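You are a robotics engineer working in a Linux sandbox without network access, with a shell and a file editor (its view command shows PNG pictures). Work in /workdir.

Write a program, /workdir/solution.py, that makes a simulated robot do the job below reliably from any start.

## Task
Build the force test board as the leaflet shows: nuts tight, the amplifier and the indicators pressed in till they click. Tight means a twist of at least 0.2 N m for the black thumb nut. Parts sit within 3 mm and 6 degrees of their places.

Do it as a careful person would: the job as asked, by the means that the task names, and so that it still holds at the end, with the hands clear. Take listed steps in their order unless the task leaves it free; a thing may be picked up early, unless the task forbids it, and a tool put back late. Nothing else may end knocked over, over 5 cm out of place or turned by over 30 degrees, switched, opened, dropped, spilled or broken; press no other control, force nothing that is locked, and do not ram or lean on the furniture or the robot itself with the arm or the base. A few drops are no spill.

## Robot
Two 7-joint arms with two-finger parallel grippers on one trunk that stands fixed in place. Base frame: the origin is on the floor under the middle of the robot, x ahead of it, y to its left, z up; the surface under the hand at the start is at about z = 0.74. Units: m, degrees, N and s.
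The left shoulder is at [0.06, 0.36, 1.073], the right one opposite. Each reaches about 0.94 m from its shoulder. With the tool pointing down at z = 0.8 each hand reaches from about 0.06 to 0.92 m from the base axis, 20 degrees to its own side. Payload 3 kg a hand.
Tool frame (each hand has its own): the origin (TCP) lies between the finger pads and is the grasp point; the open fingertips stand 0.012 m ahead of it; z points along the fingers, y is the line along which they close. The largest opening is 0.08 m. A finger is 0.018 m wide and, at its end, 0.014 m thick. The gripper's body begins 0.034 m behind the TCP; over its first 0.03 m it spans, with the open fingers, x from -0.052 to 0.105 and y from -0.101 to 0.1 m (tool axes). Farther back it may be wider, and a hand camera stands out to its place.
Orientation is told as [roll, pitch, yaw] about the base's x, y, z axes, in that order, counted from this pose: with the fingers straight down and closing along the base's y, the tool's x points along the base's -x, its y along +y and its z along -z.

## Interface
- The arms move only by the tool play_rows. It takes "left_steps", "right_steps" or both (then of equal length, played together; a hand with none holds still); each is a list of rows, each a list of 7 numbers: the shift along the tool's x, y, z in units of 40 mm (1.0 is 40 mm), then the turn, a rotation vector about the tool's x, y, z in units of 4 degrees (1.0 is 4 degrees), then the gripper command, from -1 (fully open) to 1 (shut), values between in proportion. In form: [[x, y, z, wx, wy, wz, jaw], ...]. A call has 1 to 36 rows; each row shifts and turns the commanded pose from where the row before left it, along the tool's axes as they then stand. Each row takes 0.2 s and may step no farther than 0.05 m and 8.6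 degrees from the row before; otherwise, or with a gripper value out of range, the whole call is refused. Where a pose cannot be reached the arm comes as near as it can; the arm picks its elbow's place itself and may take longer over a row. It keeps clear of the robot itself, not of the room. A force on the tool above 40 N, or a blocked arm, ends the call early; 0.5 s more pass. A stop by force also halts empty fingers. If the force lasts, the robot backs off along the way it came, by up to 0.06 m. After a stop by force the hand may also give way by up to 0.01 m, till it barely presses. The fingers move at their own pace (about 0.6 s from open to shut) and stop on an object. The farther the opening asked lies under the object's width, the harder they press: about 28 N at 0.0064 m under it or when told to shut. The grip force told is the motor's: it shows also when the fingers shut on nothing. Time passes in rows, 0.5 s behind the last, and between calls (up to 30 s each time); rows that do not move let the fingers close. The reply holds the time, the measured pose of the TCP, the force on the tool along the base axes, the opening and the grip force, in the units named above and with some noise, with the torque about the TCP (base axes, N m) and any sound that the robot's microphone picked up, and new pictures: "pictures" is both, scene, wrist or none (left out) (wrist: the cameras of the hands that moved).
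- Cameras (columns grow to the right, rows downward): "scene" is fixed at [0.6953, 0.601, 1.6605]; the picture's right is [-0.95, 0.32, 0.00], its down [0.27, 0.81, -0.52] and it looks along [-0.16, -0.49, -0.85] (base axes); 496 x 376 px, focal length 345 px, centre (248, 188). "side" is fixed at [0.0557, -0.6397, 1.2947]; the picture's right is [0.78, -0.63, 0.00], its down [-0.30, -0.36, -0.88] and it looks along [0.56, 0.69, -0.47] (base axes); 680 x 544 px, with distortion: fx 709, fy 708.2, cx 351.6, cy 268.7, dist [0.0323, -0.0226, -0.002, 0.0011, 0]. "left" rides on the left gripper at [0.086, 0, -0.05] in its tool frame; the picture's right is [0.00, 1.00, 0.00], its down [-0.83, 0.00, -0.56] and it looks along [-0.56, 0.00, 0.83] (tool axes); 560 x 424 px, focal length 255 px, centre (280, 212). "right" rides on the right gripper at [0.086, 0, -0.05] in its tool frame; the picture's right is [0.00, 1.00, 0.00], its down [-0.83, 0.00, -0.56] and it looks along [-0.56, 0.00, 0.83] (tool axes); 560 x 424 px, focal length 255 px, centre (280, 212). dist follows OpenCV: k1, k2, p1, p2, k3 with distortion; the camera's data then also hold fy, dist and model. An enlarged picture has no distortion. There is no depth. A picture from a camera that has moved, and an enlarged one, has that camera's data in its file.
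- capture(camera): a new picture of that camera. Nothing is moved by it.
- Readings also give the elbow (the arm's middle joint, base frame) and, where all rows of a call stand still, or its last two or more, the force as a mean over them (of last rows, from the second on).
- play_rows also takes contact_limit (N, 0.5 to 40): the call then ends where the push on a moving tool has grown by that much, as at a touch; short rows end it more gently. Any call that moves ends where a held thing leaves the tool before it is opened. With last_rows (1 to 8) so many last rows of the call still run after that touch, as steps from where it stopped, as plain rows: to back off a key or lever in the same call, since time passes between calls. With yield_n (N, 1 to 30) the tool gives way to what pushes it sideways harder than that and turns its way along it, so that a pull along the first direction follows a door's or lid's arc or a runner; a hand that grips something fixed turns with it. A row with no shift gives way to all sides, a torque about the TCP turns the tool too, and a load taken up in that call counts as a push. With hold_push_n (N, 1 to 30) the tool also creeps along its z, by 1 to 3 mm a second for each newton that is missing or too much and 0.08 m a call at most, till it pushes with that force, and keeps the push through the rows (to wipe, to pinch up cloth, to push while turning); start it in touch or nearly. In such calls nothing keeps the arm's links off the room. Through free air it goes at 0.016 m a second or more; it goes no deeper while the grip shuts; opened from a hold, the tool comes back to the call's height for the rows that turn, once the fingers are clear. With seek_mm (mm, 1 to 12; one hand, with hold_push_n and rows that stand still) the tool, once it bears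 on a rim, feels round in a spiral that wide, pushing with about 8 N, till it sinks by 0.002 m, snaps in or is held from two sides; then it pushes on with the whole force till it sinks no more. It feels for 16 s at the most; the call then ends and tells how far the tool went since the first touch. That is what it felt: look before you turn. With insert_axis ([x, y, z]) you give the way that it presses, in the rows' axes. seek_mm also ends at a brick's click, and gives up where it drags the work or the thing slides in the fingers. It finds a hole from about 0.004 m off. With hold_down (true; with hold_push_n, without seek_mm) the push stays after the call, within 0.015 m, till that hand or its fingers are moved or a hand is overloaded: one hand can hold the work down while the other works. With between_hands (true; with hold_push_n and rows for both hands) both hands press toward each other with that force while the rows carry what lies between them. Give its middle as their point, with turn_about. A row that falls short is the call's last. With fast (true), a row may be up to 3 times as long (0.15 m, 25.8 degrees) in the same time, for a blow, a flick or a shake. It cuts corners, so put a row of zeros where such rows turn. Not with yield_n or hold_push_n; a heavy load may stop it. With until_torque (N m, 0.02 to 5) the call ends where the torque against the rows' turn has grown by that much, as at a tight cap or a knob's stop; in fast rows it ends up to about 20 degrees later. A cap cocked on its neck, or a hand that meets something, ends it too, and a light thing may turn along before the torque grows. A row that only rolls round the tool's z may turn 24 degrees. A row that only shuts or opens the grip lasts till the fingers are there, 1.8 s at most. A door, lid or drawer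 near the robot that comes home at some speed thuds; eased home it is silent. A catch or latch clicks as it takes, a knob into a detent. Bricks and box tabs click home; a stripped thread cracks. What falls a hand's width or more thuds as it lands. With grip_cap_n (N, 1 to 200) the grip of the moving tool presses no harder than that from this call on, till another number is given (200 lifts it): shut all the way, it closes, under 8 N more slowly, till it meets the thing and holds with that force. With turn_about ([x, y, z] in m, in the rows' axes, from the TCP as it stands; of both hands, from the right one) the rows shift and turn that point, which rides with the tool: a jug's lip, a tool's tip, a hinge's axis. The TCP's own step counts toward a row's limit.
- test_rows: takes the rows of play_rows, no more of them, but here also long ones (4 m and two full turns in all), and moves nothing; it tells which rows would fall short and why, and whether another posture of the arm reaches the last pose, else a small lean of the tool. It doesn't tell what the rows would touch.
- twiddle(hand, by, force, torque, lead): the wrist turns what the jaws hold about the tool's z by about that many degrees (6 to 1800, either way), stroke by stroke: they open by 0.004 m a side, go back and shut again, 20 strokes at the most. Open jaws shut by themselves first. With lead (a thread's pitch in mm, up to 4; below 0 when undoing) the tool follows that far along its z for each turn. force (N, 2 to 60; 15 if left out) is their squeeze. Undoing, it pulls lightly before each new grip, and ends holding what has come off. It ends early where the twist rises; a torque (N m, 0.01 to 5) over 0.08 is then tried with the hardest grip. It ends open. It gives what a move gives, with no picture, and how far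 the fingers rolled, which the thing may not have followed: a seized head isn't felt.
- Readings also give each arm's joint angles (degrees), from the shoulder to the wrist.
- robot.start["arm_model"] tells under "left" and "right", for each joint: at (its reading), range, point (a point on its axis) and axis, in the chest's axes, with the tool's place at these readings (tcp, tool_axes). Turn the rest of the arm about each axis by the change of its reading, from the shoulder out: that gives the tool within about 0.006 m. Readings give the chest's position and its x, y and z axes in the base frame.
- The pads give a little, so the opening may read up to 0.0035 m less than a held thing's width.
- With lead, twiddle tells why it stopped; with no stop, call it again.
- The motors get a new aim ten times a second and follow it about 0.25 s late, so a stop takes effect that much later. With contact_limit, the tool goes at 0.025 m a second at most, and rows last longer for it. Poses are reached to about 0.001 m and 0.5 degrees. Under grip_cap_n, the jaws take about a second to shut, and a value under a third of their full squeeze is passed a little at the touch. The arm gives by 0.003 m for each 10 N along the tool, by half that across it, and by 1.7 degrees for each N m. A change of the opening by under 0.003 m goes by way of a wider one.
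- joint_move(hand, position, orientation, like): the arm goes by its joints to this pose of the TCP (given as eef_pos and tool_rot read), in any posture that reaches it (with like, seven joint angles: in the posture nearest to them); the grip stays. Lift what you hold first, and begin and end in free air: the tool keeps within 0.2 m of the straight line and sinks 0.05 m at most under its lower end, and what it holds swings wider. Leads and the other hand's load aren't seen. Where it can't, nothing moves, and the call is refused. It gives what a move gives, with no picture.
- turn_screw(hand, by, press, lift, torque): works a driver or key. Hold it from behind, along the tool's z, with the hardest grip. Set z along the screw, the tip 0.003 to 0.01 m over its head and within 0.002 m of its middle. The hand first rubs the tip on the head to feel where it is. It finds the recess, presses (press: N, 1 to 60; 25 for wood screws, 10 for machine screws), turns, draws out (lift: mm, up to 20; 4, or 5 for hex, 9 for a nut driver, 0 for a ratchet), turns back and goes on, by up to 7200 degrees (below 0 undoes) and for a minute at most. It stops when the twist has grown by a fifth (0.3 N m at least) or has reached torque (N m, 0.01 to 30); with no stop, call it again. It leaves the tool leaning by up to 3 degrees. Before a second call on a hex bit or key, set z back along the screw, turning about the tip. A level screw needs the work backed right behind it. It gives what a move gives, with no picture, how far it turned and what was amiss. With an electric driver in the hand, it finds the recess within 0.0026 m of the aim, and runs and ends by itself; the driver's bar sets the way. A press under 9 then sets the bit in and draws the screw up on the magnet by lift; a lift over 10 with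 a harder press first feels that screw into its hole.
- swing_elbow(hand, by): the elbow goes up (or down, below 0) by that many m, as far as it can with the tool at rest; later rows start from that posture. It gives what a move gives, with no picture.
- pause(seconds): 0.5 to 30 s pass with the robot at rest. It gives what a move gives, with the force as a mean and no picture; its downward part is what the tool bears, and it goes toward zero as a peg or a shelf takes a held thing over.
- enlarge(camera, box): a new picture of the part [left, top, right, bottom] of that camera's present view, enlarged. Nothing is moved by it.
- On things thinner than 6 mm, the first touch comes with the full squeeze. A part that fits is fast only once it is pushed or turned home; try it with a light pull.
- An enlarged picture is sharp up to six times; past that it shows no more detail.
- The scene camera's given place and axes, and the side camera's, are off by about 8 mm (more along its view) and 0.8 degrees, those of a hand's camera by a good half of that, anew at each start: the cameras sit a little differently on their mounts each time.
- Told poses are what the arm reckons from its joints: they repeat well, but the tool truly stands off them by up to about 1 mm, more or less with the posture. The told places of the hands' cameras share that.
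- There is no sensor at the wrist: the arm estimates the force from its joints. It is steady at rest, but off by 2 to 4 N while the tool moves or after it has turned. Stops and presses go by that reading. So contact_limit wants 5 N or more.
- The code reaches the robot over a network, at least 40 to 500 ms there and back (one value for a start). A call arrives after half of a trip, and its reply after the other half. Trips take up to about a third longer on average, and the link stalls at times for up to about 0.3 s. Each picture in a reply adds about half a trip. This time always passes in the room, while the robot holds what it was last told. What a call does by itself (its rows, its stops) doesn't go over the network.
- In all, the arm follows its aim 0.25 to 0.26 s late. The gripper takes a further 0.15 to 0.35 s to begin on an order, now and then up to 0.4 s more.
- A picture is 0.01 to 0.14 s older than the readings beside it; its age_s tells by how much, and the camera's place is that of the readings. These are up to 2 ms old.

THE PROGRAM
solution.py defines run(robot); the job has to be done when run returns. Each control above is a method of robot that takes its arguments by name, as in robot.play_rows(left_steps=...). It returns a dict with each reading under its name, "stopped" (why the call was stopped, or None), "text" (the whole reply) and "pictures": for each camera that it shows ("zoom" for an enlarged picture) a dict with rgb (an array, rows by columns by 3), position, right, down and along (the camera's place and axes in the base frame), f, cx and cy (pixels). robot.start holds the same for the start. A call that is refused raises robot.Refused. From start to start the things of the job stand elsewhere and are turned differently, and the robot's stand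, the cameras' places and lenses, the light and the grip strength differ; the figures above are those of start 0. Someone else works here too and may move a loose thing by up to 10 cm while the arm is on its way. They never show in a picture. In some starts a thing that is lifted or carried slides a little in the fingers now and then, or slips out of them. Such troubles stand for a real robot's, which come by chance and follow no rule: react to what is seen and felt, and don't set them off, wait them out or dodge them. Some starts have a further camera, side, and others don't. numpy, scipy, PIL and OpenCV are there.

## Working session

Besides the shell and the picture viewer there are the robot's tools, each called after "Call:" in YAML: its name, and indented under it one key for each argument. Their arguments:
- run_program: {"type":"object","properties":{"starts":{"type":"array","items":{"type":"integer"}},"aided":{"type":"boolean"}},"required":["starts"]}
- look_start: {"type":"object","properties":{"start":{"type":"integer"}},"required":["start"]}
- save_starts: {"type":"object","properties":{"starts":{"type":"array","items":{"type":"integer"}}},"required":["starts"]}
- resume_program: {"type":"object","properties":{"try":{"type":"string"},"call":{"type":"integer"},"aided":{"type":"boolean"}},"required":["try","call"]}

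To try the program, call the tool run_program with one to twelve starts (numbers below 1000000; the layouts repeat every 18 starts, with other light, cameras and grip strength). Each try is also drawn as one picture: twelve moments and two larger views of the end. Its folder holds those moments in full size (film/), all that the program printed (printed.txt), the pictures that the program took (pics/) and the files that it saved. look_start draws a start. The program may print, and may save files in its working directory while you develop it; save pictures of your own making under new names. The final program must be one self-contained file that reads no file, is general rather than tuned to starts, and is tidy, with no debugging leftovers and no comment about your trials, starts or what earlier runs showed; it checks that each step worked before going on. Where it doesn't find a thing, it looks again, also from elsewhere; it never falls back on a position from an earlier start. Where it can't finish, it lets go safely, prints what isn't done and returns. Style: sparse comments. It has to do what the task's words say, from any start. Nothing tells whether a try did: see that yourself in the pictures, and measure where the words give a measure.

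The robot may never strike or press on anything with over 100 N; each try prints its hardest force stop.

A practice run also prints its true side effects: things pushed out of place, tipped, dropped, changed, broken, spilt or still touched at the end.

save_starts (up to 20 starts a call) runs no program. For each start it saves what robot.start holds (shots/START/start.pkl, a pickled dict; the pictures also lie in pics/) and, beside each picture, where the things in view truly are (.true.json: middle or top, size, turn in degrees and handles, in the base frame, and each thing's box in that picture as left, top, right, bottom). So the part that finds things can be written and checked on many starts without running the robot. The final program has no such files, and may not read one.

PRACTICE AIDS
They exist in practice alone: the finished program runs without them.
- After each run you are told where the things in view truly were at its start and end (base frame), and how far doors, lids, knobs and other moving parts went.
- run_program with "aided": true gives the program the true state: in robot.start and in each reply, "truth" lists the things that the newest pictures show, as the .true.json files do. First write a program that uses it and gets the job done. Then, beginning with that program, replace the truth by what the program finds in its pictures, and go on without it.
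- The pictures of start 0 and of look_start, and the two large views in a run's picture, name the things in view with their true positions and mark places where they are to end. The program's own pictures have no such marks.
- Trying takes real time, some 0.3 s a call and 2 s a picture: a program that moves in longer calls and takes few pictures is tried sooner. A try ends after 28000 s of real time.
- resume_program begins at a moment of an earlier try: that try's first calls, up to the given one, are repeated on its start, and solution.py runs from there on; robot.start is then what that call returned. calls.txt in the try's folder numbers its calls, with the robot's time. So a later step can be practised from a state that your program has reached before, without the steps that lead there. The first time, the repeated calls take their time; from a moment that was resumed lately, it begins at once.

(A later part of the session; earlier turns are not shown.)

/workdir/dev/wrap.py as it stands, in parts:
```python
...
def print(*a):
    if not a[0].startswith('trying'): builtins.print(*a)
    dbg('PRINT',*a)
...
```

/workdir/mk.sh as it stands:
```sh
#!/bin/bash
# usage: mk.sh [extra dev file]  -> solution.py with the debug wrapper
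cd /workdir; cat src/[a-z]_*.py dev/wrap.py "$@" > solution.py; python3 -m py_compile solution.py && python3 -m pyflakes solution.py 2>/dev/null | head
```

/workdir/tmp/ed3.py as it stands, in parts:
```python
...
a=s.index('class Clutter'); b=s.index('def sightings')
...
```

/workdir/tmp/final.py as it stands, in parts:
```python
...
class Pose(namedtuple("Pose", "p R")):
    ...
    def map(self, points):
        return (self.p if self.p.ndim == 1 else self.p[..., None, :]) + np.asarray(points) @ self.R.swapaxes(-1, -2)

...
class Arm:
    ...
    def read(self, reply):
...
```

```bash
cd /workdir; head -c 1500 runs/031_start116/calls.txt; cat runs/031_start116/printed.txt | head
```

```text
1 3.0 s play_rows
2 5.0 s play_rows
3 5.3 s enlarge
4 9.0 s play_rows
5 9.3 s enlarge
6 12.6 s play_rows
7 12.9 s enlarge
8 15.2 s play_rows
9 15.5 s enlarge
10 17.9 s play_rows
11 18.4 s enlarge
12 18.8 s capture
13 24.8 s play_rows
14 25.1 s capture
15 27.3 s play_rows
16 27.5 s capture
17 29.7 s play_rows
18 30.0 s capture
19 32.1 s play_rows
20 32.4 s capture
21 34.5 s play_rows
22 34.9 s capture
23 37.0 s play_rows
24 37.3 s capture
25 40.1 s play_rows
26 44.6 s play_rows
27 44.9 s enlarge
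28 48.2 s play_rows
29 48.5 s enlarge
30 51.1 s play_rows
31 51.4 s enlarge
32 57.9 s play_rows
33 58.2 s enlarge
34 61.1 s play_rows
35 61.4 s enlarge
36 61.8 s capture
37 64.7 s play_rows
38 65.0 s capture
39 67.1 s play_rows
40 67.4 s capture
41 69.6 s play_rows
42 69.9 s capture
43 72.0 s play_rows
44 72.3 s capture
45 74.4 s play_rows
46 74.7 s capture
47 76.9 s play_rows
48 77.1 s capture
49 104.2 s play_rows
50 104.5 s enlarge
51 106.4 s play_rows
52 106.7 s enlarge
53 110.1 s play_rows
54 110.4 s enlarge
55 112.0 s play_rows
56 114.8 s play_rows
57 116.2 s play_rows
58 118.2 s play_rows
59 120.8 s play_rows
60 121.1 s enlarge
61 122.7 s play_rows
62 124.5 s play_rows
63 126.6 s play_rows
64 129.2 s play_rows
65 130.7 s play_rows
66 132.2 s play_rows
67 134.0 s play_rows
68 135.6 s play_rows
69 135.9 s enlarge
70 140.8 s play_rows
71 144.0 s play_rows
72 144.3 s enlarge
73 146.2 s play_rows
74 146.6 s enlarge
75 150.4 s play_rows
76 150.7 s enlarge
77 152.2 s play_rows
78 155.1 The board is built.
```

```bash
cd /workdir && cat src/[a-z]_*.py > tmp/final.py && python3 - <<'EOF'
import ast,re,collections
s=open('/workdir/tmp/final.py').read(); t=ast.parse(s)
names=collections.Counter(re.findall(r'[A-Za-z_]\w*',s))
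defs=set()
for n in ast.walk(t):
    if isinstance(n,(ast.FunctionDef,ast.ClassDef)): defs.add(n.name)
    if isinstance(n,ast.Name) and isinstance(n.ctx,ast.Store): defs.add(n.id)
    if isinstance(n,ast.Attribute) and isinstance(n.ctx,ast.Store): defs.add(n.attr)
    if isinstance(n,ast.alias): defs.add(n.asname or n.name)
print('once:',[d for d in defs if names[d]<2])
# unused locals/args
for f in ast.walk(t):
    if isinstance(f,ast.FunctionDef):
        st={n.id for n in ast.walk(f) if isinstance(n,ast.Name) and isinstance(n.ctx,ast.Store)}|{a.arg for a in f.args.args}
        ld={n.id for n in ast.walk(f) if isinstance(n,ast.Name) and isinstance(n.ctx,ast.Load)}
        u=st-ld-{'_','self'}
        if u: print(f.name,u)
import builtins
allst={n.id for n in ast.walk(t) if isinstance(n,ast.Name) and isinstance(n.ctx,ast.Store)}|{a.arg for n in ast.walk(t) if isinstance(n,ast.arguments) for a in n.args+n.kwonlyargs+[x for x in (n.vararg,n.kwarg) if x]}|defs|set(dir(builtins))|{h.name for h in ast.walk(t) if isinstance(h,ast.ExceptHandler)}
print('undefined',{n.id for n in ast.walk(t) if isinstance(n,ast.Name) and isinstance(n.ctx,ast.Load)}-allst)
print(max(map(len,s.split('\n'))),len(s.split('\n')))
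EOF
./mk.sh; cp -r src src_032
```

```text
once: ['run', '__matmul__']
undefined set()
120 1884
```

Call:
run_program:
  starts: [117,118,119,120,121,122,123,124,125,126,127,128]

```text
start 117: the program ran to its end; ended at 818 s after 445 calls; force stops 0; side effects: none; picture: runs/032_start117/film.png
truly, at the start (base frame, m): rubber damper middle [0.479, 0.346, 0.745], turned 70.0 degrees; load cell middle [0.764, 0.344, 0.758], turned 40.0 degrees; brass spacer middle [0.463, 0.22, 0.744], turned -7.0 degrees; rubber damper middle [0.687, 0.449, 0.754], turned 74.0 degrees; load cell middle [0.761, 0.44, 0.758], turned -85.0 degrees; brass spacer middle [0.604, 0.331, 0.754], turned 83.0 degrees; white lamp panel middle [0.715, 0.055, 0.766], turned -90.0 degrees; black thumb nut middle [0.494, -0.314, 0.75], turned -24.0 degrees; black thumb nut middle [0.645, -0.179, 0.757], turned 149.0 degrees; green amplifier middle [0.478, -0.188, 0.752], turned 47.0 degrees; red indicator middle [0.492, 0.078, 0.751], turned 162.0 degrees; red indicator middle [0.609, -0.128, 0.761], turned 19.0 degrees; green indicator middle [0.584, -0.33, 0.761], turned 156.0 degrees; red indicator middle [0.551, -0.168, 0.761], turned -99.0 degrees; red indicator middle [0.586, -0.296, 0.761], turned 40.0 degrees; force board base middle [0.59, 0.055, 0.786], turned -90.0 degrees
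truly, at the end (base frame, m): rubber damper middle [0.59, -0.04, 0.767], turned 100.0 degrees; load cell middle [0.589, -0.04, 0.78], turned -34.0 degrees; brass spacer middle [0.589, -0.04, 0.792], turned -2.0 degrees; rubber damper middle [0.591, 0.15, 0.767], turned 76.0 degrees; load cell middle [0.591, 0.15, 0.78], turned -68.0 degrees; brass spacer middle [0.591, 0.15, 0.792], turned 74.0 degrees; white lamp panel middle [0.589, 0.055, 0.801], turned -91.0 degrees; black thumb nut middle [0.589, -0.04, 0.812], turned -74.0 degrees; black thumb nut middle [0.591, 0.15, 0.812], turned 148.0 degrees; green amplifier middle [0.59, 0.055, 0.776], turned 89.0 degrees; red indicator middle [0.601, 0.028, 0.809], turned 86.0 degrees; red indicator middle [0.602, 0.082, 0.809], turned -9.0 degrees; green indicator middle [0.577, 0.055, 0.809], turned -152.0 degrees; red indicator middle [0.578, 0.109, 0.809], turned -17.0 degrees; red indicator middle [0.577, 0.001, 0.809], turned 24.0 degrees
The board is built.

start 118: the program ran to its end; ended at 998 s after 471 calls; force stops 0; side effects: none; picture: runs/032_start118/film.png
truly, at the start (base frame, m): rubber damper middle [0.75, 0.179, 0.755], turned 44.0 degrees; load cell middle [0.65, 0.407, 0.754], turned -119.0 degrees; brass spacer middle [0.692, 0.179, 0.754], turned -144.0 degrees; rubber damper middle [0.499, 0.359, 0.753], turned -83.0 degrees; load cell middle [0.712, 0.309, 0.758], turned 143.0 degrees; brass spacer middle [0.578, 0.382, 0.754], turned 165.0 degrees; white lamp panel middle [0.715, 0.005, 0.766], turned -90.0 degrees; black thumb nut middle [0.733, -0.221, 0.757], turned 12.0 degrees; black thumb nut middle [0.566, -0.235, 0.757], turned -17.0 degrees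; green amplifier middle [0.67, -0.256, 0.762], turned 87.0 degrees; red indicator middle [0.777, -0.351, 0.751], turned -28.0 degrees; red indicator middle [0.659, -0.405, 0.751], turned 46.0 degrees; green indicator middle [0.395, -0.337, 0.747], turned -79.0 degrees; red indicator middle [0.649, -0.11, 0.761], turned 0.0 degrees; red indicator middle [0.734, -0.349, 0.761], turned -76.0 degrees; force board base middle [0.59, 0.005, 0.786], turned -90.0 degrees
truly, at the end (base frame, m): rubber damper middle [0.59, 0.101, 0.767], turned 40.0 degrees; load cell middle [0.589, -0.089, 0.78], turned -152.0 degrees; brass spacer middle [0.591, 0.101, 0.792], turned 152.0 degrees; rubber damper middle [0.589, -0.09, 0.767], turned -7.0 degrees; load cell middle [0.591, 0.101, 0.78], turned 141.0 degrees; brass spacer middle [0.59, -0.09, 0.792], turned 64.0 degrees; white lamp panel middle [0.589, 0.006, 0.801], turned -90.0 degrees; black thumb nut middle [0.591, 0.101, 0.812], turned 0.0 degrees; black thumb nut middle [0.589, -0.089, 0.812], turned -30.0 degrees; green amplifier middle [0.59, 0.006, 0.776], turned 89.0 degrees; red indicator middle [0.578, 0.061, 0.809], turned 67.0 degrees; red indicator middle [0.577, -0.047, 0.809], turned 101.0 degrees; green indicator middle [0.577, 0.007, 0.809], turned -18.0 degrees; red indicator middle [0.601, -0.021, 0.809], turned 22.0 degrees; red indicator middle [0.602, 0.033, 0.809], turned -21.0 degrees
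The board is built.

start 119: the program ran to its end; ended at 1016 s after 549 calls; force stops 0; side effects: none; picture: runs/032_start119/film.png
truly, at the start (base frame, m): rubber damper middle [0.775, 0.372, 0.751], turned 5.0 degrees; load cell middle [0.562, 0.486, 0.758], turned 68.0 degrees; brass spacer middle [0.647, 0.391, 0.754], turned 172.0 degrees; rubber damper middle [0.743, 0.307, 0.755], turned -105.0 degrees; load cell middle [0.516, 0.377, 0.758], turned 75.0 degrees; brass spacer middle [0.666, 0.458, 0.754], turned -179.0 degrees; white lamp panel middle [0.715, 0.105, 0.766], turned -90.0 degrees; black thumb nut middle [0.773, -0.188, 0.752], turned -165.0 degrees; black thumb nut middle [0.755, -0.083, 0.757], turned -141.0 degrees; green amplifier middle [0.489, -0.277, 0.755], turned -62.0 degrees; red indicator middle [0.608, -0.156, 0.761], turned -88.0 degrees; red indicator middle [0.523, -0.063, 0.761], turned -133.0 degrees; green indicator middle [0.575, -0.306, 0.751], turned -63.0 degrees; red indicator middle [0.523, 0.009, 0.761], turned 175.0 degrees; red indicator middle [0.783, -0.24, 0.751], turned 113.0 degrees; force board base middle [0.59, 0.105, 0.786], turned -90.0 degrees
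truly, at the end (base frame, m): rubber damper middle [0.591, 0.201, 0.767], turned -86.0 degrees; load cell middle [0.591, 0.201, 0.78], turned 47.0 degrees; brass spacer middle [0.592, 0.202, 0.792], turned 165.0 degrees; rubber damper middle [0.59, 0.011, 0.767], turned -91.0 degrees; load cell middle [0.59, 0.011, 0.78], turned 100.0 degrees; brass spacer middle [0.591, 0.011, 0.792], turned 134.0 degrees; white lamp panel middle [0.591, 0.107, 0.801], turned -90.0 degrees; black thumb nut middle [0.591, 0.201, 0.812], turned 150.0 degrees; black thumb nut middle [0.59, 0.011, 0.812], turned -163.0 degrees; green amplifier middle [0.591, 0.106, 0.776], turned -90.0 degrees; red indicator middle [0.603, 0.08, 0.809], turned -91.0 degrees; red indicator middle [0.579, 0.161, 0.809], turned 141.0 degrees; green indicator middle [0.579, 0.107, 0.809], turned 7.0 degrees; red indicator middle [0.579, 0.053, 0.809], turned 82.0 degrees; red indicator middle [0.603, 0.134, 0.809], turned 112.0 degrees
heard a pop: pressing the parts home again
the red indicator sits flush after two hard presses, but gave no click
the red indicator sits flush after two hard presses, but gave no click
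the red indicator sits flush after two hard presses, but gave no click
the red indicator sits flush after two hard presses, but gave no click
The board is built.

start 120: the program ran to its end; ended at 1030 s after 471 calls; force stops 0; side effects: none; picture: runs/032_start120/film.png
truly, at the start (base frame, m): rubber damper middle [0.501, 0.157, 0.753], turned 62.0 degrees; load cell middle [0.515, 0.386, 0.758], turned 46.0 degrees; brass spacer middle [0.66, 0.592, 0.754], turned 171.0 degrees; rubber damper middle [0.429, 0.371, 0.745], turned -65.0 degrees; load cell middle [0.785, 0.506, 0.748], turned 18.0 degrees; brass spacer middle [0.649, 0.515, 0.754], turned 175.0 degrees; white lamp panel middle [0.715, 0.205, 0.766], turned -90.0 degrees; black thumb nut middle [0.547, 0.048, 0.757], turned 75.0 degrees; black thumb nut middle [0.718, -0.221, 0.747], turned -145.0 degrees; green amplifier middle [0.769, -0.132, 0.757], turned -29.0 degrees; red indicator middle [0.667, 0.098, 0.761], turned -179.0 degrees; red indicator middle [0.527, -0.044, 0.761], turned -173.0 degrees; green indicator middle [0.648, 0.027, 0.761], turned 168.0 degrees; red indicator middle [0.647, -0.144, 0.761], turned -24.0 degrees; red indicator middle [0.624, -0.2, 0.751], turned 86.0 degrees; force board base middle [0.59, 0.205, 0.786], turned -90.0 degrees
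truly, at the end (base frame, m): rubber damper middle [0.589, 0.111, 0.767], turned 56.0 degrees; load cell middle [0.591, 0.301, 0.78], turned 20.0 degrees; brass spacer middle [0.591, 0.302, 0.792], turned 143.0 degrees; rubber damper middle [0.59, 0.301, 0.767], turned -81.0 degrees; load cell middle [0.589, 0.112, 0.78], turned -107.0 degrees; brass spacer middle [0.59, 0.112, 0.792], turned -131.0 degrees; white lamp panel middle [0.591, 0.206, 0.801], turned -91.0 degrees; black thumb nut middle [0.589, 0.111, 0.812], turned 43.0 degrees; black thumb nut middle [0.591, 0.301, 0.812], turned -62.0 degrees; green amplifier middle [0.59, 0.206, 0.776], turned -91.0 degrees; red indicator middle [0.603, 0.233, 0.809], turned 170.0 degrees; red indicator middle [0.602, 0.179, 0.809], turned 133.0 degrees; green indicator middle [0.579, 0.206, 0.809], turned -176.0 degrees; red indicator middle [0.578, 0.152, 0.809], turned 18.0 degrees; red indicator middle [0.579, 0.26, 0.809], turned 102.0 degrees
The board is built.

start 121: the program ran to its end; ended at 902 s after 467 calls; force stops 1, the hardest at 40 N; side effects: none; picture: runs/032_start121/film.png
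truly, at the start (base frame, m): rubber damper middle [0.511, 0.355, 0.755], turned -180.0 degrees; load cell middle [0.631, 0.622, 0.748], turned -54.0 degrees; brass spacer middle [0.703, 0.564, 0.754], turned -85.0 degrees; rubber damper middle [0.519, 0.423, 0.755], turned -30.0 degrees; load cell middle [0.761, 0.533, 0.758], turned 73.0 degrees; brass spacer middle [0.659, 0.314, 0.754], turned 72.0 degrees; white lamp panel middle [0.715, 0.205, 0.766], turned -90.0 degrees; black thumb nut middle [0.781, -0.051, 0.747], turned 82.0 degrees; black thumb nut middle [0.663, -0.222, 0.747], turned 23.0 degrees; green amplifier middle [0.477, 0.26, 0.752], turned 22.0 degrees; red indicator middle [0.653, -0.061, 0.761], turned -51.0 degrees; red indicator middle [0.59, -0.232, 0.751], turned 106.0 degrees; green indicator middle [0.538, -0.161, 0.761], turned 135.0 degrees; red indicator middle [0.506, 0.0, 0.761], turned 3.0 degrees; red indicator middle [0.522, -0.213, 0.751], turned -21.0 degrees; force board base middle [0.59, 0.205, 0.786], turned -90.0 degrees
truly, at the end (base frame, m): rubber damper middle [0.589, 0.11, 0.767], turned -153.0 degrees; load cell middle [0.591, 0.299, 0.78], turned -82.0 degrees; brass spacer middle [0.591, 0.299, 0.792], turned -97.0 degrees; rubber damper middle [0.591, 0.299, 0.767], turned -23.0 degrees; load cell middle [0.589, 0.11, 0.78], turned 96.0 degrees; brass spacer middle [0.589, 0.109, 0.792], turned 0.0 degrees; white lamp panel middle [0.59, 0.204, 0.801], turned -91.0 degrees; black thumb nut middle [0.591, 0.3, 0.812], turned 63.0 degrees; black thumb nut middle [0.589, 0.11, 0.812], turned 64.0 degrees; green amplifier middle [0.59, 0.205, 0.776], turned 89.0 degrees; red indicator middle [0.577, 0.15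, 0.809], turned -44.0 degrees; red indicator middle [0.602, 0.231, 0.809], turned 77.0 degrees; green indicator middle [0.578, 0.204, 0.809], turned 1.0 degrees; red indicator middle [0.578, 0.258, 0.809], turned -75.0 degrees; red indicator middle [0.602, 0.177, 0.809], turned -43.0 degrees
The board is built.

start 122: the program ran to its end; ended at 896 s after 455 calls; force stops 0; side effects: none; picture: runs/032_start122/film.png
truly, at the start (base frame, m): rubber damper middle [0.512, -0.016, 0.745], turned 76.0 degrees; load cell middle [0.581, 0.447, 0.758], turned 130.0 degrees; brass spacer middle [0.831, 0.433, 0.744], turned -15.0 degrees; rubber damper middle [0.671, 0.385, 0.755], turned 154.0 degrees; load cell middle [0.536, 0.272, 0.748], turned 71.0 degrees; brass spacer middle [0.67, 0.472, 0.754], turned 103.0 degrees; white lamp panel middle [0.765, 0.105, 0.766], turned -90.0 degrees; black thumb nut middle [0.539, 0.122, 0.747], turned -143.0 degrees; black thumb nut middle [0.639, -0.336, 0.747], turned 86.0 degrees; green amplifier middle [0.548, -0.298, 0.752], turned 133.0 degrees; red indicator middle [0.689, -0.252, 0.761], turned 149.0 degrees; red indicator middle [0.712, 0.045, 0.761], turned -9.0 degrees; green indicator middle [0.691, -0.334, 0.751], turned -177.0 degrees; red indicator middle [0.829, -0.239, 0.751], turned 10.0 degrees; red indicator middle [0.797, -0.264, 0.761], turned -2.0 degrees; force board base middle [0.64, 0.105, 0.786], turned -90.0 degrees
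truly, at the end (base frame, m): rubber damper middle [0.639, 0.01, 0.767], turned 86.0 degrees; load cell middle [0.639, 0.01, 0.78], turned 155.0 degrees; brass spacer middle [0.639, 0.01, 0.792], turned -9.0 degrees; rubber damper middle [0.641, 0.2, 0.767], turned 163.0 degrees; load cell middle [0.641, 0.2, 0.78], turned 85.0 degrees; brass spacer middle [0.641, 0.2, 0.792], turned 105.0 degrees; white lamp panel middle [0.64, 0.104, 0.801], turned -91.0 degrees; black thumb nut middle [0.641, 0.2, 0.812], turned -154.0 degrees; black thumb nut middle [0.639, 0.01, 0.812], turned 64.0 degrees; green amplifier middle [0.64, 0.105, 0.776], turned -91.0 degrees; red indicator middle [0.628, 0.05, 0.809], turned 162.0 degrees; red indicator middle [0.653, 0.131, 0.809], turned 4.0 degrees; green indicator middle [0.628, 0.104, 0.809], turned -122.0 degrees; red indicator middle [0.652, 0.077, 0.809], turned 14.0 degrees; red indicator middle [0.629, 0.158, 0.809], turned 72.0 degrees
The board is built.

start 123: the program ran to its end; ended at 851 s after 463 calls; force stops 0; side effects: none; picture: runs/032_start123/film.png
truly, at the start (base frame, m): rubber damper middle [0.624, 0.27, 0.755], turned -70.0 degrees; load cell middle [0.487, 0.295, 0.753], turned 88.0 degrees; brass spacer middle [0.807, 0.378, 0.744], turned -74.0 degrees; rubber damper middle [0.501, 0.15, 0.753], turned -12.0 degrees; load cell middle [0.779, 0.438, 0.753], turned -167.0 degrees; brass spacer middle [0.726, 0.413, 0.754], turned -36.0 degrees; white lamp panel middle [0.715, 0.105, 0.766], turned -90.0 degrees; black thumb nut middle [0.731, -0.088, 0.757], turned 161.0 degrees; black thumb nut middle [0.677, -0.282, 0.757], turned 20.0 degrees; green amplifier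 middle [0.504, -0.07, 0.757], turned 12.0 degrees; red indicator middle [0.483, -0.124, 0.751], turned -91.0 degrees; red indicator middle [0.524, -0.125, 0.761], turned -145.0 degrees; green indicator middle [0.677, -0.327, 0.751], turned -175.0 degrees; red indicator middle [0.78, 0.05, 0.751], turned -9.0 degrees; red indicator middle [0.814, -0.129, 0.751], turned -108.0 degrees; force board base middle [0.59, 0.105, 0.786], turned -90.0 degrees
truly, at the end (base frame, m): rubber damper middle [0.59, 0.011, 0.767], turned -113.0 degrees; load cell middle [0.59, 0.201, 0.78], turned 81.0 degrees; brass spacer middle [0.59, 0.201, 0.792], turned 158.0 degrees; rubber damper middle [0.59, 0.202, 0.767], turned 6.0 degrees; load cell middle [0.59, 0.011, 0.78], turned 103.0 degrees; brass spacer middle [0.59, 0.011, 0.792], turned -56.0 degrees; white lamp panel middle [0.591, 0.107, 0.801], turned -90.0 degrees; black thumb nut middle [0.59, 0.011, 0.812], turned 149.0 degrees; black thumb nut middle [0.59, 0.201, 0.812], turned -42.0 degrees; green amplifier middle [0.59, 0.106, 0.776], turned 90.0 degrees; red indicator middle [0.579, 0.161, 0.809], turned -156.0 degrees; red indicator middle [0.579, 0.053, 0.809], turned -72.0 degrees; red indicator middle [0.603, 0.134, 0.809], turned -116.0 degrees
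The board is built.

start 124: the program ran to its end; ended at 879 s after 457 calls; force stops 0; side effects: none; picture: runs/032_start124/film.png
truly, at the start (base frame, m): rubber damper middle [0.476, 0.303, 0.745], turned -3.0 degrees; load cell middle [0.594, 0.396, 0.758], turned -84.0 degrees; brass spacer middle [0.64, 0.467, 0.754], turned 37.0 degrees; rubber damper middle [0.706, 0.342, 0.755], turned -14.0 degrees; load cell middle [0.792, 0.411, 0.748], turned -21.0 degrees; brass spacer middle [0.775, 0.21, 0.75], turned 72.0 degrees; white lamp panel middle [0.715, 0.105, 0.766], turned -90.0 degrees; black thumb nut middle [0.543, -0.322, 0.747], turned 46.0 degrees; black thumb nut middle [0.518, 0.018, 0.757], turned -44.0 degrees; green amplifier middle [0.569, -0.263, 0.762], turned 150.0 degrees; red indicator middle [0.615, -0.334, 0.751], turned -34.0 degrees; red indicator middle [0.521, -0.062, 0.761], turned -177.0 degrees; green indicator middle [0.777, -0.072, 0.751], turned 10.0 degrees; red indicator middle [0.639, -0.111, 0.761], turned 143.0 degrees; red indicator middle [0.486, 0.079, 0.751], turned -22.0 degrees; force board base middle [0.59, 0.105, 0.786], turned -90.0 degrees
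truly, at the end (base frame, m): rubber damper middle [0.59, 0.2, 0.767], turned 12.0 degrees; load cell middle [0.59, 0.201, 0.78], turned -98.0 degrees; brass spacer middle [0.59, 0.2, 0.792], turned -15.0 degrees; rubber damper middle [0.589, 0.01, 0.767], turned -67.0 degrees; load cell middle [0.589, 0.011, 0.78], turned -15.0 degrees; brass spacer middle [0.589, 0.01, 0.792], turned -96.0 degrees; white lamp panel middle [0.589, 0.105, 0.801], turned -90.0 degrees; black thumb nut middle [0.59, 0.2, 0.812], turned 117.0 degrees; black thumb nut middle [0.589, 0.01, 0.812], turned -65.0 degrees; green amplifier middle [0.59, 0.105, 0.776], turned -90.0 degrees; red indicator middle [0.602, 0.132, 0.809], turned 14.0 degrees; red indicator middle [0.578, 0.159, 0.809], turned -93.0 degrees; green indicator middle [0.577, 0.105, 0.809], turned 79.0 degrees; red indicator middle [0.601, 0.078, 0.809], turned 174.0 degrees; red indicator middle [0.577, 0.051, 0.809], turned -110.0 degrees
The board is built.

start 125: the program ran to its end; ended at 1381 s after 742 calls; force stops 0; side effects: none; picture: runs/032_start125/film.png
truly, at the start (base frame, m): rubber damper middle [0.577, 0.387, 0.755], turned 172.0 degrees; load cell middle [0.804, 0.367, 0.758], turned 12.0 degrees; brass spacer middle [0.734, 0.418, 0.754], turned 118.0 degrees; rubber damper middle [0.715, 0.266, 0.755], turned 89.0 degrees; load cell middle [0.587, 0.246, 0.758], turned -8.0 degrees; brass spacer middle [0.621, 0.434, 0.754], turned -177.0 degrees; white lamp panel middle [0.765, 0.055, 0.766], turned -90.0 degrees; black thumb nut middle [0.613, -0.373, 0.747], turned -146.0 degrees; black thumb nut middle [0.765, -0.375, 0.747], turned 58.0 degrees; green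 amplifier middle [0.684, -0.356, 0.752], turned 38.0 degrees; red indicator middle [0.784, -0.209, 0.761], turned 159.0 degrees; red indicator middle [0.546, -0.066, 0.751], turned 143.0 degrees; green indicator middle [0.637, -0.295, 0.761], turned -164.0 degrees; red indicator middle [0.666, -0.231, 0.761], turned 12.0 degrees; red indicator middle [0.833, -0.104, 0.751], turned -87.0 degrees; force board base middle [0.64, 0.055, 0.786], turned -90.0 degrees
truly, at the end (base frame, m): rubber damper middle [0.639, -0.041, 0.767], turned 103.0 degrees; load cell middle [0.641, 0.149, 0.78], turned -31.0 degrees; brass spacer middle [0.639, -0.041, 0.792], turned 75.0 degrees; rubber damper middle [0.641, 0.149, 0.767], turned 98.0 degrees; load cell middle [0.639, -0.041, 0.78], turned -11.0 degrees; brass spacer middle [0.641, 0.148, 0.792], turned -119.0 degrees; white lamp panel middle [0.64, 0.053, 0.801], turned -91.0 degrees; black thumb nut middle [0.641, 0.149, 0.812], turned -97.0 degrees; black thumb nut middle [0.639, -0.041, 0.812], turned 30.0 degrees; green amplifier middle [0.64, 0.054, 0.776], turned 89.0 degrees; red indicator middle [0.629, 0.107, 0.809], turned 132.0 degrees; red indicator middle [0.652, 0.026, 0.809], turned 160.0 degrees; green indicator middle [0.628, 0.053, 0.809], turned -107.0 degrees; red indicator middle [0.627, -0.001, 0.809], turned 18.0 degrees; red indicator middle [0.652, 0.08, 0.809], turned -68.0 degrees
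The board is built.

start 126: the program ran to its end; ended at 1116 s after 592 calls; force stops 0; side effects: none; picture: runs/032_start126/film.png
truly, at the start (base frame, m): rubber damper middle [0.487, 0.002, 0.75], turned 37.0 degrees; load cell middle [0.547, 0.37, 0.758], turned -56.0 degrees; brass spacer middle [0.602, 0.261, 0.754], turned -75.0 degrees; rubber damper middle [0.489, 0.16, 0.75], turned -1.0 degrees; load cell middle [0.783, 0.432, 0.748], turned 74.0 degrees; brass spacer middle [0.655, 0.315, 0.754], turned -109.0 degrees; white lamp panel middle [0.715, 0.105, 0.766], turned -90.0 degrees; black thumb nut middle [0.615, -0.219, 0.757], turned -158.0 degrees; black thumb nut middle [0.625, -0.158, 0.757], turned -88.0 degrees; green amplifier middle [0.488, -0.253, 0.752], turned 74.0 degrees; red indicator middle [0.666, -0.195, 0.761], turned -98.0 degrees; red indicator middle [0.741, -0.171, 0.761], turned 137.0 degrees; green indicator middle [0.665, 0.024, 0.761], turned 151.0 degrees; red indicator middle [0.707, -0.321, 0.751], turned -131.0 degrees; red indicator middle [0.818, -0.103, 0.747], turned -86.0 degrees; force board base middle [0.59, 0.105, 0.786], turned -90.0 degrees
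truly, at the end (base frame, m): rubber damper middle [0.59, 0.012, 0.767], turned 37.0 degrees; load cell middle [0.591, 0.202, 0.78], turned -59.0 degrees; brass spacer middle [0.59, 0.201, 0.792], turned -158.0 degrees; rubber damper middle [0.591, 0.201, 0.767], turned 8.0 degrees; load cell middle [0.59, 0.011, 0.78], turned 107.0 degrees; brass spacer middle [0.59, 0.012, 0.792], turned 179.0 degrees; white lamp panel middle [0.591, 0.106, 0.801], turned -90.0 degrees; black thumb nut middle [0.591, 0.201, 0.812], turned 105.0 degrees; black thumb nut middle [0.59, 0.011, 0.812], turned -97.0 degrees; green amplifier middle [0.59, 0.106, 0.776], turned -89.0 degrees; red indicator middle [0.603, 0.133, 0.809], turned -69.0 degrees; red indicator middle [0.578, 0.052, 0.809], turned 176.0 degrees; green indicator middle [0.579, 0.106, 0.809], turned 145.0 degrees; red indicator middle [0.579, 0.16, 0.809], turned -120.0 degrees
heard a pop: pressing the parts home again
the green indicator sits flush after two hard presses, but gave no click
the red indicator sits flush after two hard presses, but gave no click
the red indicator sits flush after two hard presses, but gave no click
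the red indicator sits flush after two hard presses, but gave no click
The board is built.

start 127: the program ran to its end; ended at 1182 s after 552 calls; force stops 1, the hardest at 40 N; side effects: none; picture: runs/032_start127/film.png
truly, at the start (base frame, m): rubber damper middle [0.698, 0.269, 0.755], turned -19.0 degrees; load cell middle [0.731, 0.491, 0.758], turned -139.0 degrees; brass spacer middle [0.658, 0.396, 0.754], turned -132.0 degrees; rubber damper middle [0.548, 0.148, 0.752], turned -77.0 degrees; load cell middle [0.831, 0.355, 0.753], turned 47.0 degrees; brass spacer middle [0.856, 0.498, 0.744], turned -6.0 degrees; white lamp panel middle [0.765, 0.105, 0.766], turned -90.0 degrees; black thumb nut middle [0.809, -0.183, 0.757], turned 115.0 degrees; black thumb nut middle [0.588, -0.197, 0.757], turned 121.0 degrees; green amplifier middle [0.692, -0.317, 0.752], turned -138.0 degrees; red indicator middle [0.537, -0.264, 0.751], turned -119.0 degrees; red indicator middle [0.586, -0.34, 0.747], turned 179.0 degrees; green indicator middle [0.563, -0.033, 0.761], turned -30.0 degrees; red indicator middle [0.827, 0.16, 0.747], turned -91.0 degrees; red indicator middle [0.797, -0.326, 0.751], turned -127.0 degrees; force board base middle [0.64, 0.105, 0.786], turned -90.0 degrees
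truly, at the end (base frame, m): rubber damper middle [0.642, 0.201, 0.767], turned -24.0 degrees; load cell middle [0.641, 0.2, 0.78], turned -161.0 degrees; brass spacer middle [0.64, 0.011, 0.792], turned -120.0 degrees; rubber damper middle [0.639, 0.01, 0.767], turned -71.0 degrees; load cell middle [0.639, 0.011, 0.78], turned -48.0 degrees; brass spacer middle [0.64, 0.201, 0.792], turned 56.0 degrees; white lamp panel middle [0.641, 0.106, 0.801], turned -91.0 degrees; black thumb nut middle [0.641, 0.201, 0.812], turned 102.0 degrees; black thumb nut middle [0.639, 0.011, 0.812], turned 105.0 degrees; green amplifier middle [0.64, 0.106, 0.776], turned 89.0 degrees; red indicator middle [0.653, 0.133, 0.809], turned -152.0 degrees; red indicator middle [0.653, 0.079, 0.809], turned -1.0 degrees; green indicator middle [0.629, 0.106, 0.809], turned -28.0 degrees; red indicator middle [0.628, 0.052, 0.809], turned 119.0 degrees; red indicator middle [0.629, 0.16, 0.809], turned -33.0 degrees
The board is built.

start 128: the program ran to its end; ended at 1092 s after 472 calls; force stops 0; side effects: none; picture: runs/032_start128/film.png
truly, at the start (base frame, m): rubber damper middle [0.512, 0.27, 0.745], turned -45.0 degrees; load cell middle [0.804, 0.139, 0.758], turned -104.0 degrees; brass spacer middle [0.478, 0.207, 0.744], turned 5.0 degrees; rubber damper middle [0.686, 0.189, 0.755], turned -75.0 degrees; load cell middle [0.833, 0.233, 0.748], turned -167.0 degrees; brass spacer middle [0.59, 0.043, 0.754], turned -149.0 degrees; white lamp panel middle [0.765, -0.145, 0.766], turned -90.0 degrees; black thumb nut middle [0.826, -0.164, 0.749], turned 152.0 degrees; black thumb nut middle [0.568, -0.542, 0.752], turned 158.0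 degrees; green amplifier middle [0.545, -0.462, 0.758], turned 132.0 degrees; red indicator middle [0.499, -0.359, 0.747], turned -95.0 degrees; red indicator middle [0.674, -0.593, 0.747], turned -165.0 degrees; green indicator middle [0.577, -0.238, 0.761], turned -56.0 degrees; red indicator middle [0.689, -0.417, 0.761], turned -116.0 degrees; red indicator middle [0.831, -0.228, 0.751], turned 149.0 degrees; force board base middle [0.64, -0.145, 0.786], turned -90.0 degrees
truly, at the end (base frame, m): rubber damper middle [0.64, -0.238, 0.767], turned 113.0 degrees; load cell middle [0.64, -0.049, 0.78], turned -111.0 degrees; brass spacer middle [0.64, -0.239, 0.792], turned -8.0 degrees; rubber damper middle [0.641, -0.049, 0.767], turned -89.0 degrees; load cell middle [0.64, -0.238, 0.78], turned 139.0 degrees; brass spacer middle [0.641, -0.049, 0.792], turned -45.0 degrees; white lamp panel middle [0.641, -0.143, 0.801], turned -90.0 degrees; black thumb nut middle [0.64, -0.049, 0.812], turned 46.0 degrees; black thumb nut middle [0.64, -0.239, 0.812], turned -48.0 degrees; green amplifier middle [0.64, -0.144, 0.776], turned 90.0 degrees; red indicator middle [0.653, -0.116, 0.809], turned 93.0 degrees; red indicator middle [0.629, -0.089, 0.809], turned -90.0 degrees; green indicator middle [0.629, -0.143, 0.809], turned -49.0 degrees; red indicator middle [0.629, -0.197, 0.809], turned -126.0 degrees; red indicator middle [0.653, -0.17, 0.809], turned 147.0 degrees
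The board is built.
```

```bash
cd /workdir; for s in 117 118 119 120 121 122 123 124 125 126 127 128; do echo "== $s snaps $(grep -c snap runs/032_start$s/log.txt)"; grep -E "PRINT (trying|heard)|UNWIND|passed its limit|left the tool|leant|blocked|pop|CRASH|WRAPERR" runs/032_start$s/log.txt | grep -v "hand was stopped on its way$" | cut -c1-130; done; ls runs/032_start123/film; python3 - <<'EOF'
import glob,cv2,numpy as np,os
ims=[]
for s in (123,126):
    f=sorted(glob.glob(f'/workdir/runs/032_start{s}/pics/*_zoom.png'),key=lambda f:int(os.path.basename(f).split('_')[0]))[-1]
    a=cv2.resize(cv2.imread(f),(560,424)); film=cv2.imread(f'/workdir/runs/032_start{s}/film.png'); print(film.shape)
    h=film.shape[0]; b=film[int(h*0.55):]; b=cv2.resize(b,(int(b.shape[1]*424/b.shape[0]),424),interpolation=cv2.INTER_AREA)
    ims.append(np.hstack([a,b]))
cv2.imwrite('/workdir/tmp/m.png',np.vstack(ims))
EOF
```

```text
== 117 snaps 6
== 118 snaps 6
 360.7 PRINT trying again: the brass spacer has moved
 441.9    > l [589.4 4.8 854.4] F [-0.2, 1.9, -0.4] w0.0 stopped in row 7 (left hand): the held thing left the tool; the commanded
== 119 snaps 7
 111.8 PRINT trying again: the rubber damper isn't where it was seen
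 769.2    > r [578.8 105.9 820.2] F [-0.1, -1.2, 0.6] w12.8 heard: pop
 916.0 PRINT heard a pop: pressing the parts home again
== 120 snaps 6
 132.5 PRINT trying again: the amplifier has slipped out
 133.5    > r [767.1 -132.9 810.4] F [0.6, -0.7, 0.7] w0.0 stopped in row 1 (right hand): the held thing left the tool; the comman
== 121 snaps 6
 504.9    > r [588.6 108.4 819.1] F [4.0, -0.1, -4.2] w26.3 stopped in row 7 (right hand): the force on the tool passed its limit 
== 122 snaps 6
 355.9 PRINT trying again: the brass spacer isn't where it was seen
== 123 snaps 6
== 124 snaps 6
 302.3 PRINT trying again: the brass spacer isn't where it was seen
== 125 snaps 6
 567.3 PRINT trying again: the thumb nut isn't where it was seen
 723.6  UNWIND right  [163.5, -80.8, -90.9, 85.5, -80.9, 89.6, -109.2]
 731.4 PRINT trying again: the hand didn't get there
 783.4  UNWIND right  [163.8, -78.9, -92.8, 85.0, -78.4, 88.4, -80.0]
 791.2 PRINT trying again: the hand didn't get there
 808.5  UNWIND right  [163.8, -82.2, -91.9, 76.7, -81.9, 90.0, -63.9]
 815.9 PRINT trying again: the hand didn't get there
 865.8  UNWIND right  [163.9, -77.0, -93.0, 84.7, -76.6, 88.3, 85.3]
 873.6 PRINT trying again: the hand didn't get there
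 891.3  UNWIND right  [163.6, -80.6, -92.4, 76.8, -80.1, 89.5, 60.8]
 899.6 PRINT trying again: the hand didn't get there
 907.9  UNWIND right  [163.7, -79.9, -93.2, 55.3, -86.0, 85.2, 37.4]
 907.9 PRINT trying again: the hand didn't get there
 914.4  UNWIND right  [163.6, -83.3, -91.3, 73.4, -91.8, 85.1, 57.3]
 935.3  UNWIND right  [163.7, -81.9, -92.3, 76.7, -81.5, 89.6, 20.6]
 942.8 PRINT trying again: the hand didn't get there
 962.3  UNWIND right  [163.7, -79.2, -92.4, 85.3, -79.3, 88.3, 115.5]
 970.1 PRINT trying again: the hand didn't get there
 992.4  UNWIND right  [163.9, -80.3, -90.6, 82.6, -110.2, 91.1, -89.8]
 999.6 PRINT trying again: the hand didn't get there
1016.2  UNWIND right  [163.6, -83.5, -92.0, 77.0, -83.2, 89.3, -138.7]
1023.6 PRINT trying again: the hand didn't get there
1042.4  UNWIND right  [163.8, -78.6, -91.3, 84.8, -78.4, 89.6, -21.6]
1050.2 PRINT trying again: the hand didn't get there
1139.6  UNWIND right  [163.7, -81.8, -92.4, 78.1, -81.6, 89.2, 27.1]
1147.2 PRINT trying again: the hand didn't get there
1165.1  UNWIND right  [163.8, -77.3, -92.0, 87.4, -88.6, 105.4, -34.2]
1172.5 PRINT trying again: the hand didn't get there
1193.3  UNWIND right  [163.7, -81.4, -92.2, 81.4, -77.7, 82.9, 103.0]
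1200.9 PRINT trying again: the hand didn't get there
1218.5  UNWIND right  [164.0, -81.0, -93.4, 75.2, -63.2, 96.2, 68.8]
1226.0 PRINT trying again: the hand didn't get there
1245.1  UNWIND right  [163.8, -80.7, -92.5, 82.6, -69.1, 74.0, -34.0]
1252.9 PRINT trying again: the hand didn't get there
1278.0  UNWIND right  [-6.0, -42.8, -16.2, 151.0, -11.6, 71.1, -13.9]
1287.0 PRINT trying again: the hand didn't get there
== 126 snaps 7
 284.7 PRINT trying again: the brass spacer has slipped out
 285.6    > l [654.9 315.3 804.6] F [-1.5, 0.9, -2.0] w0.0 stopped in row 1 (left hand): the held thing left the tool; the command
 307.5 PRINT trying again: the rubber damper isn't where it was seen
 329.2 PRINT trying again: the brass spacer has moved
 860.1    > l [608.9 85.5 820.4] F [-0.9, -1.1, 1.2] w12.8 heard: pop
1013.3 PRINT heard a pop: pressing the parts home again
== 127 snaps 6
 122.3 PRINT trying again: the rubber damper isn't where it was seen
 203.4 PRINT trying again: the rubber damper has moved
 747.6    > l [643.4 199.9 819.3] F [-0.2, -4.3, -2.8] w40.5 stopped in row 10 (left hand): the force on the tool passed its limit
 920.8 PRINT trying again: the red indicator isn't where it was seen
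 970.9    > l [590.0 -156.3 803.1] F [-0.5, -4.7, -2.6] w0.0 stopped in row 27 (left hand): the held thing left the tool; the comm
== 128 snaps 6
00_0s.png
01_27s.png
02_55s.png
03_123s.png
04_157s.png
05_204s.png
06_255s.png
07_321s.png
08_399s.png
09_557s.png
10_691s.png
11_851s.png
(1000, 1280, 3)
(1000, 1280, 3)
```

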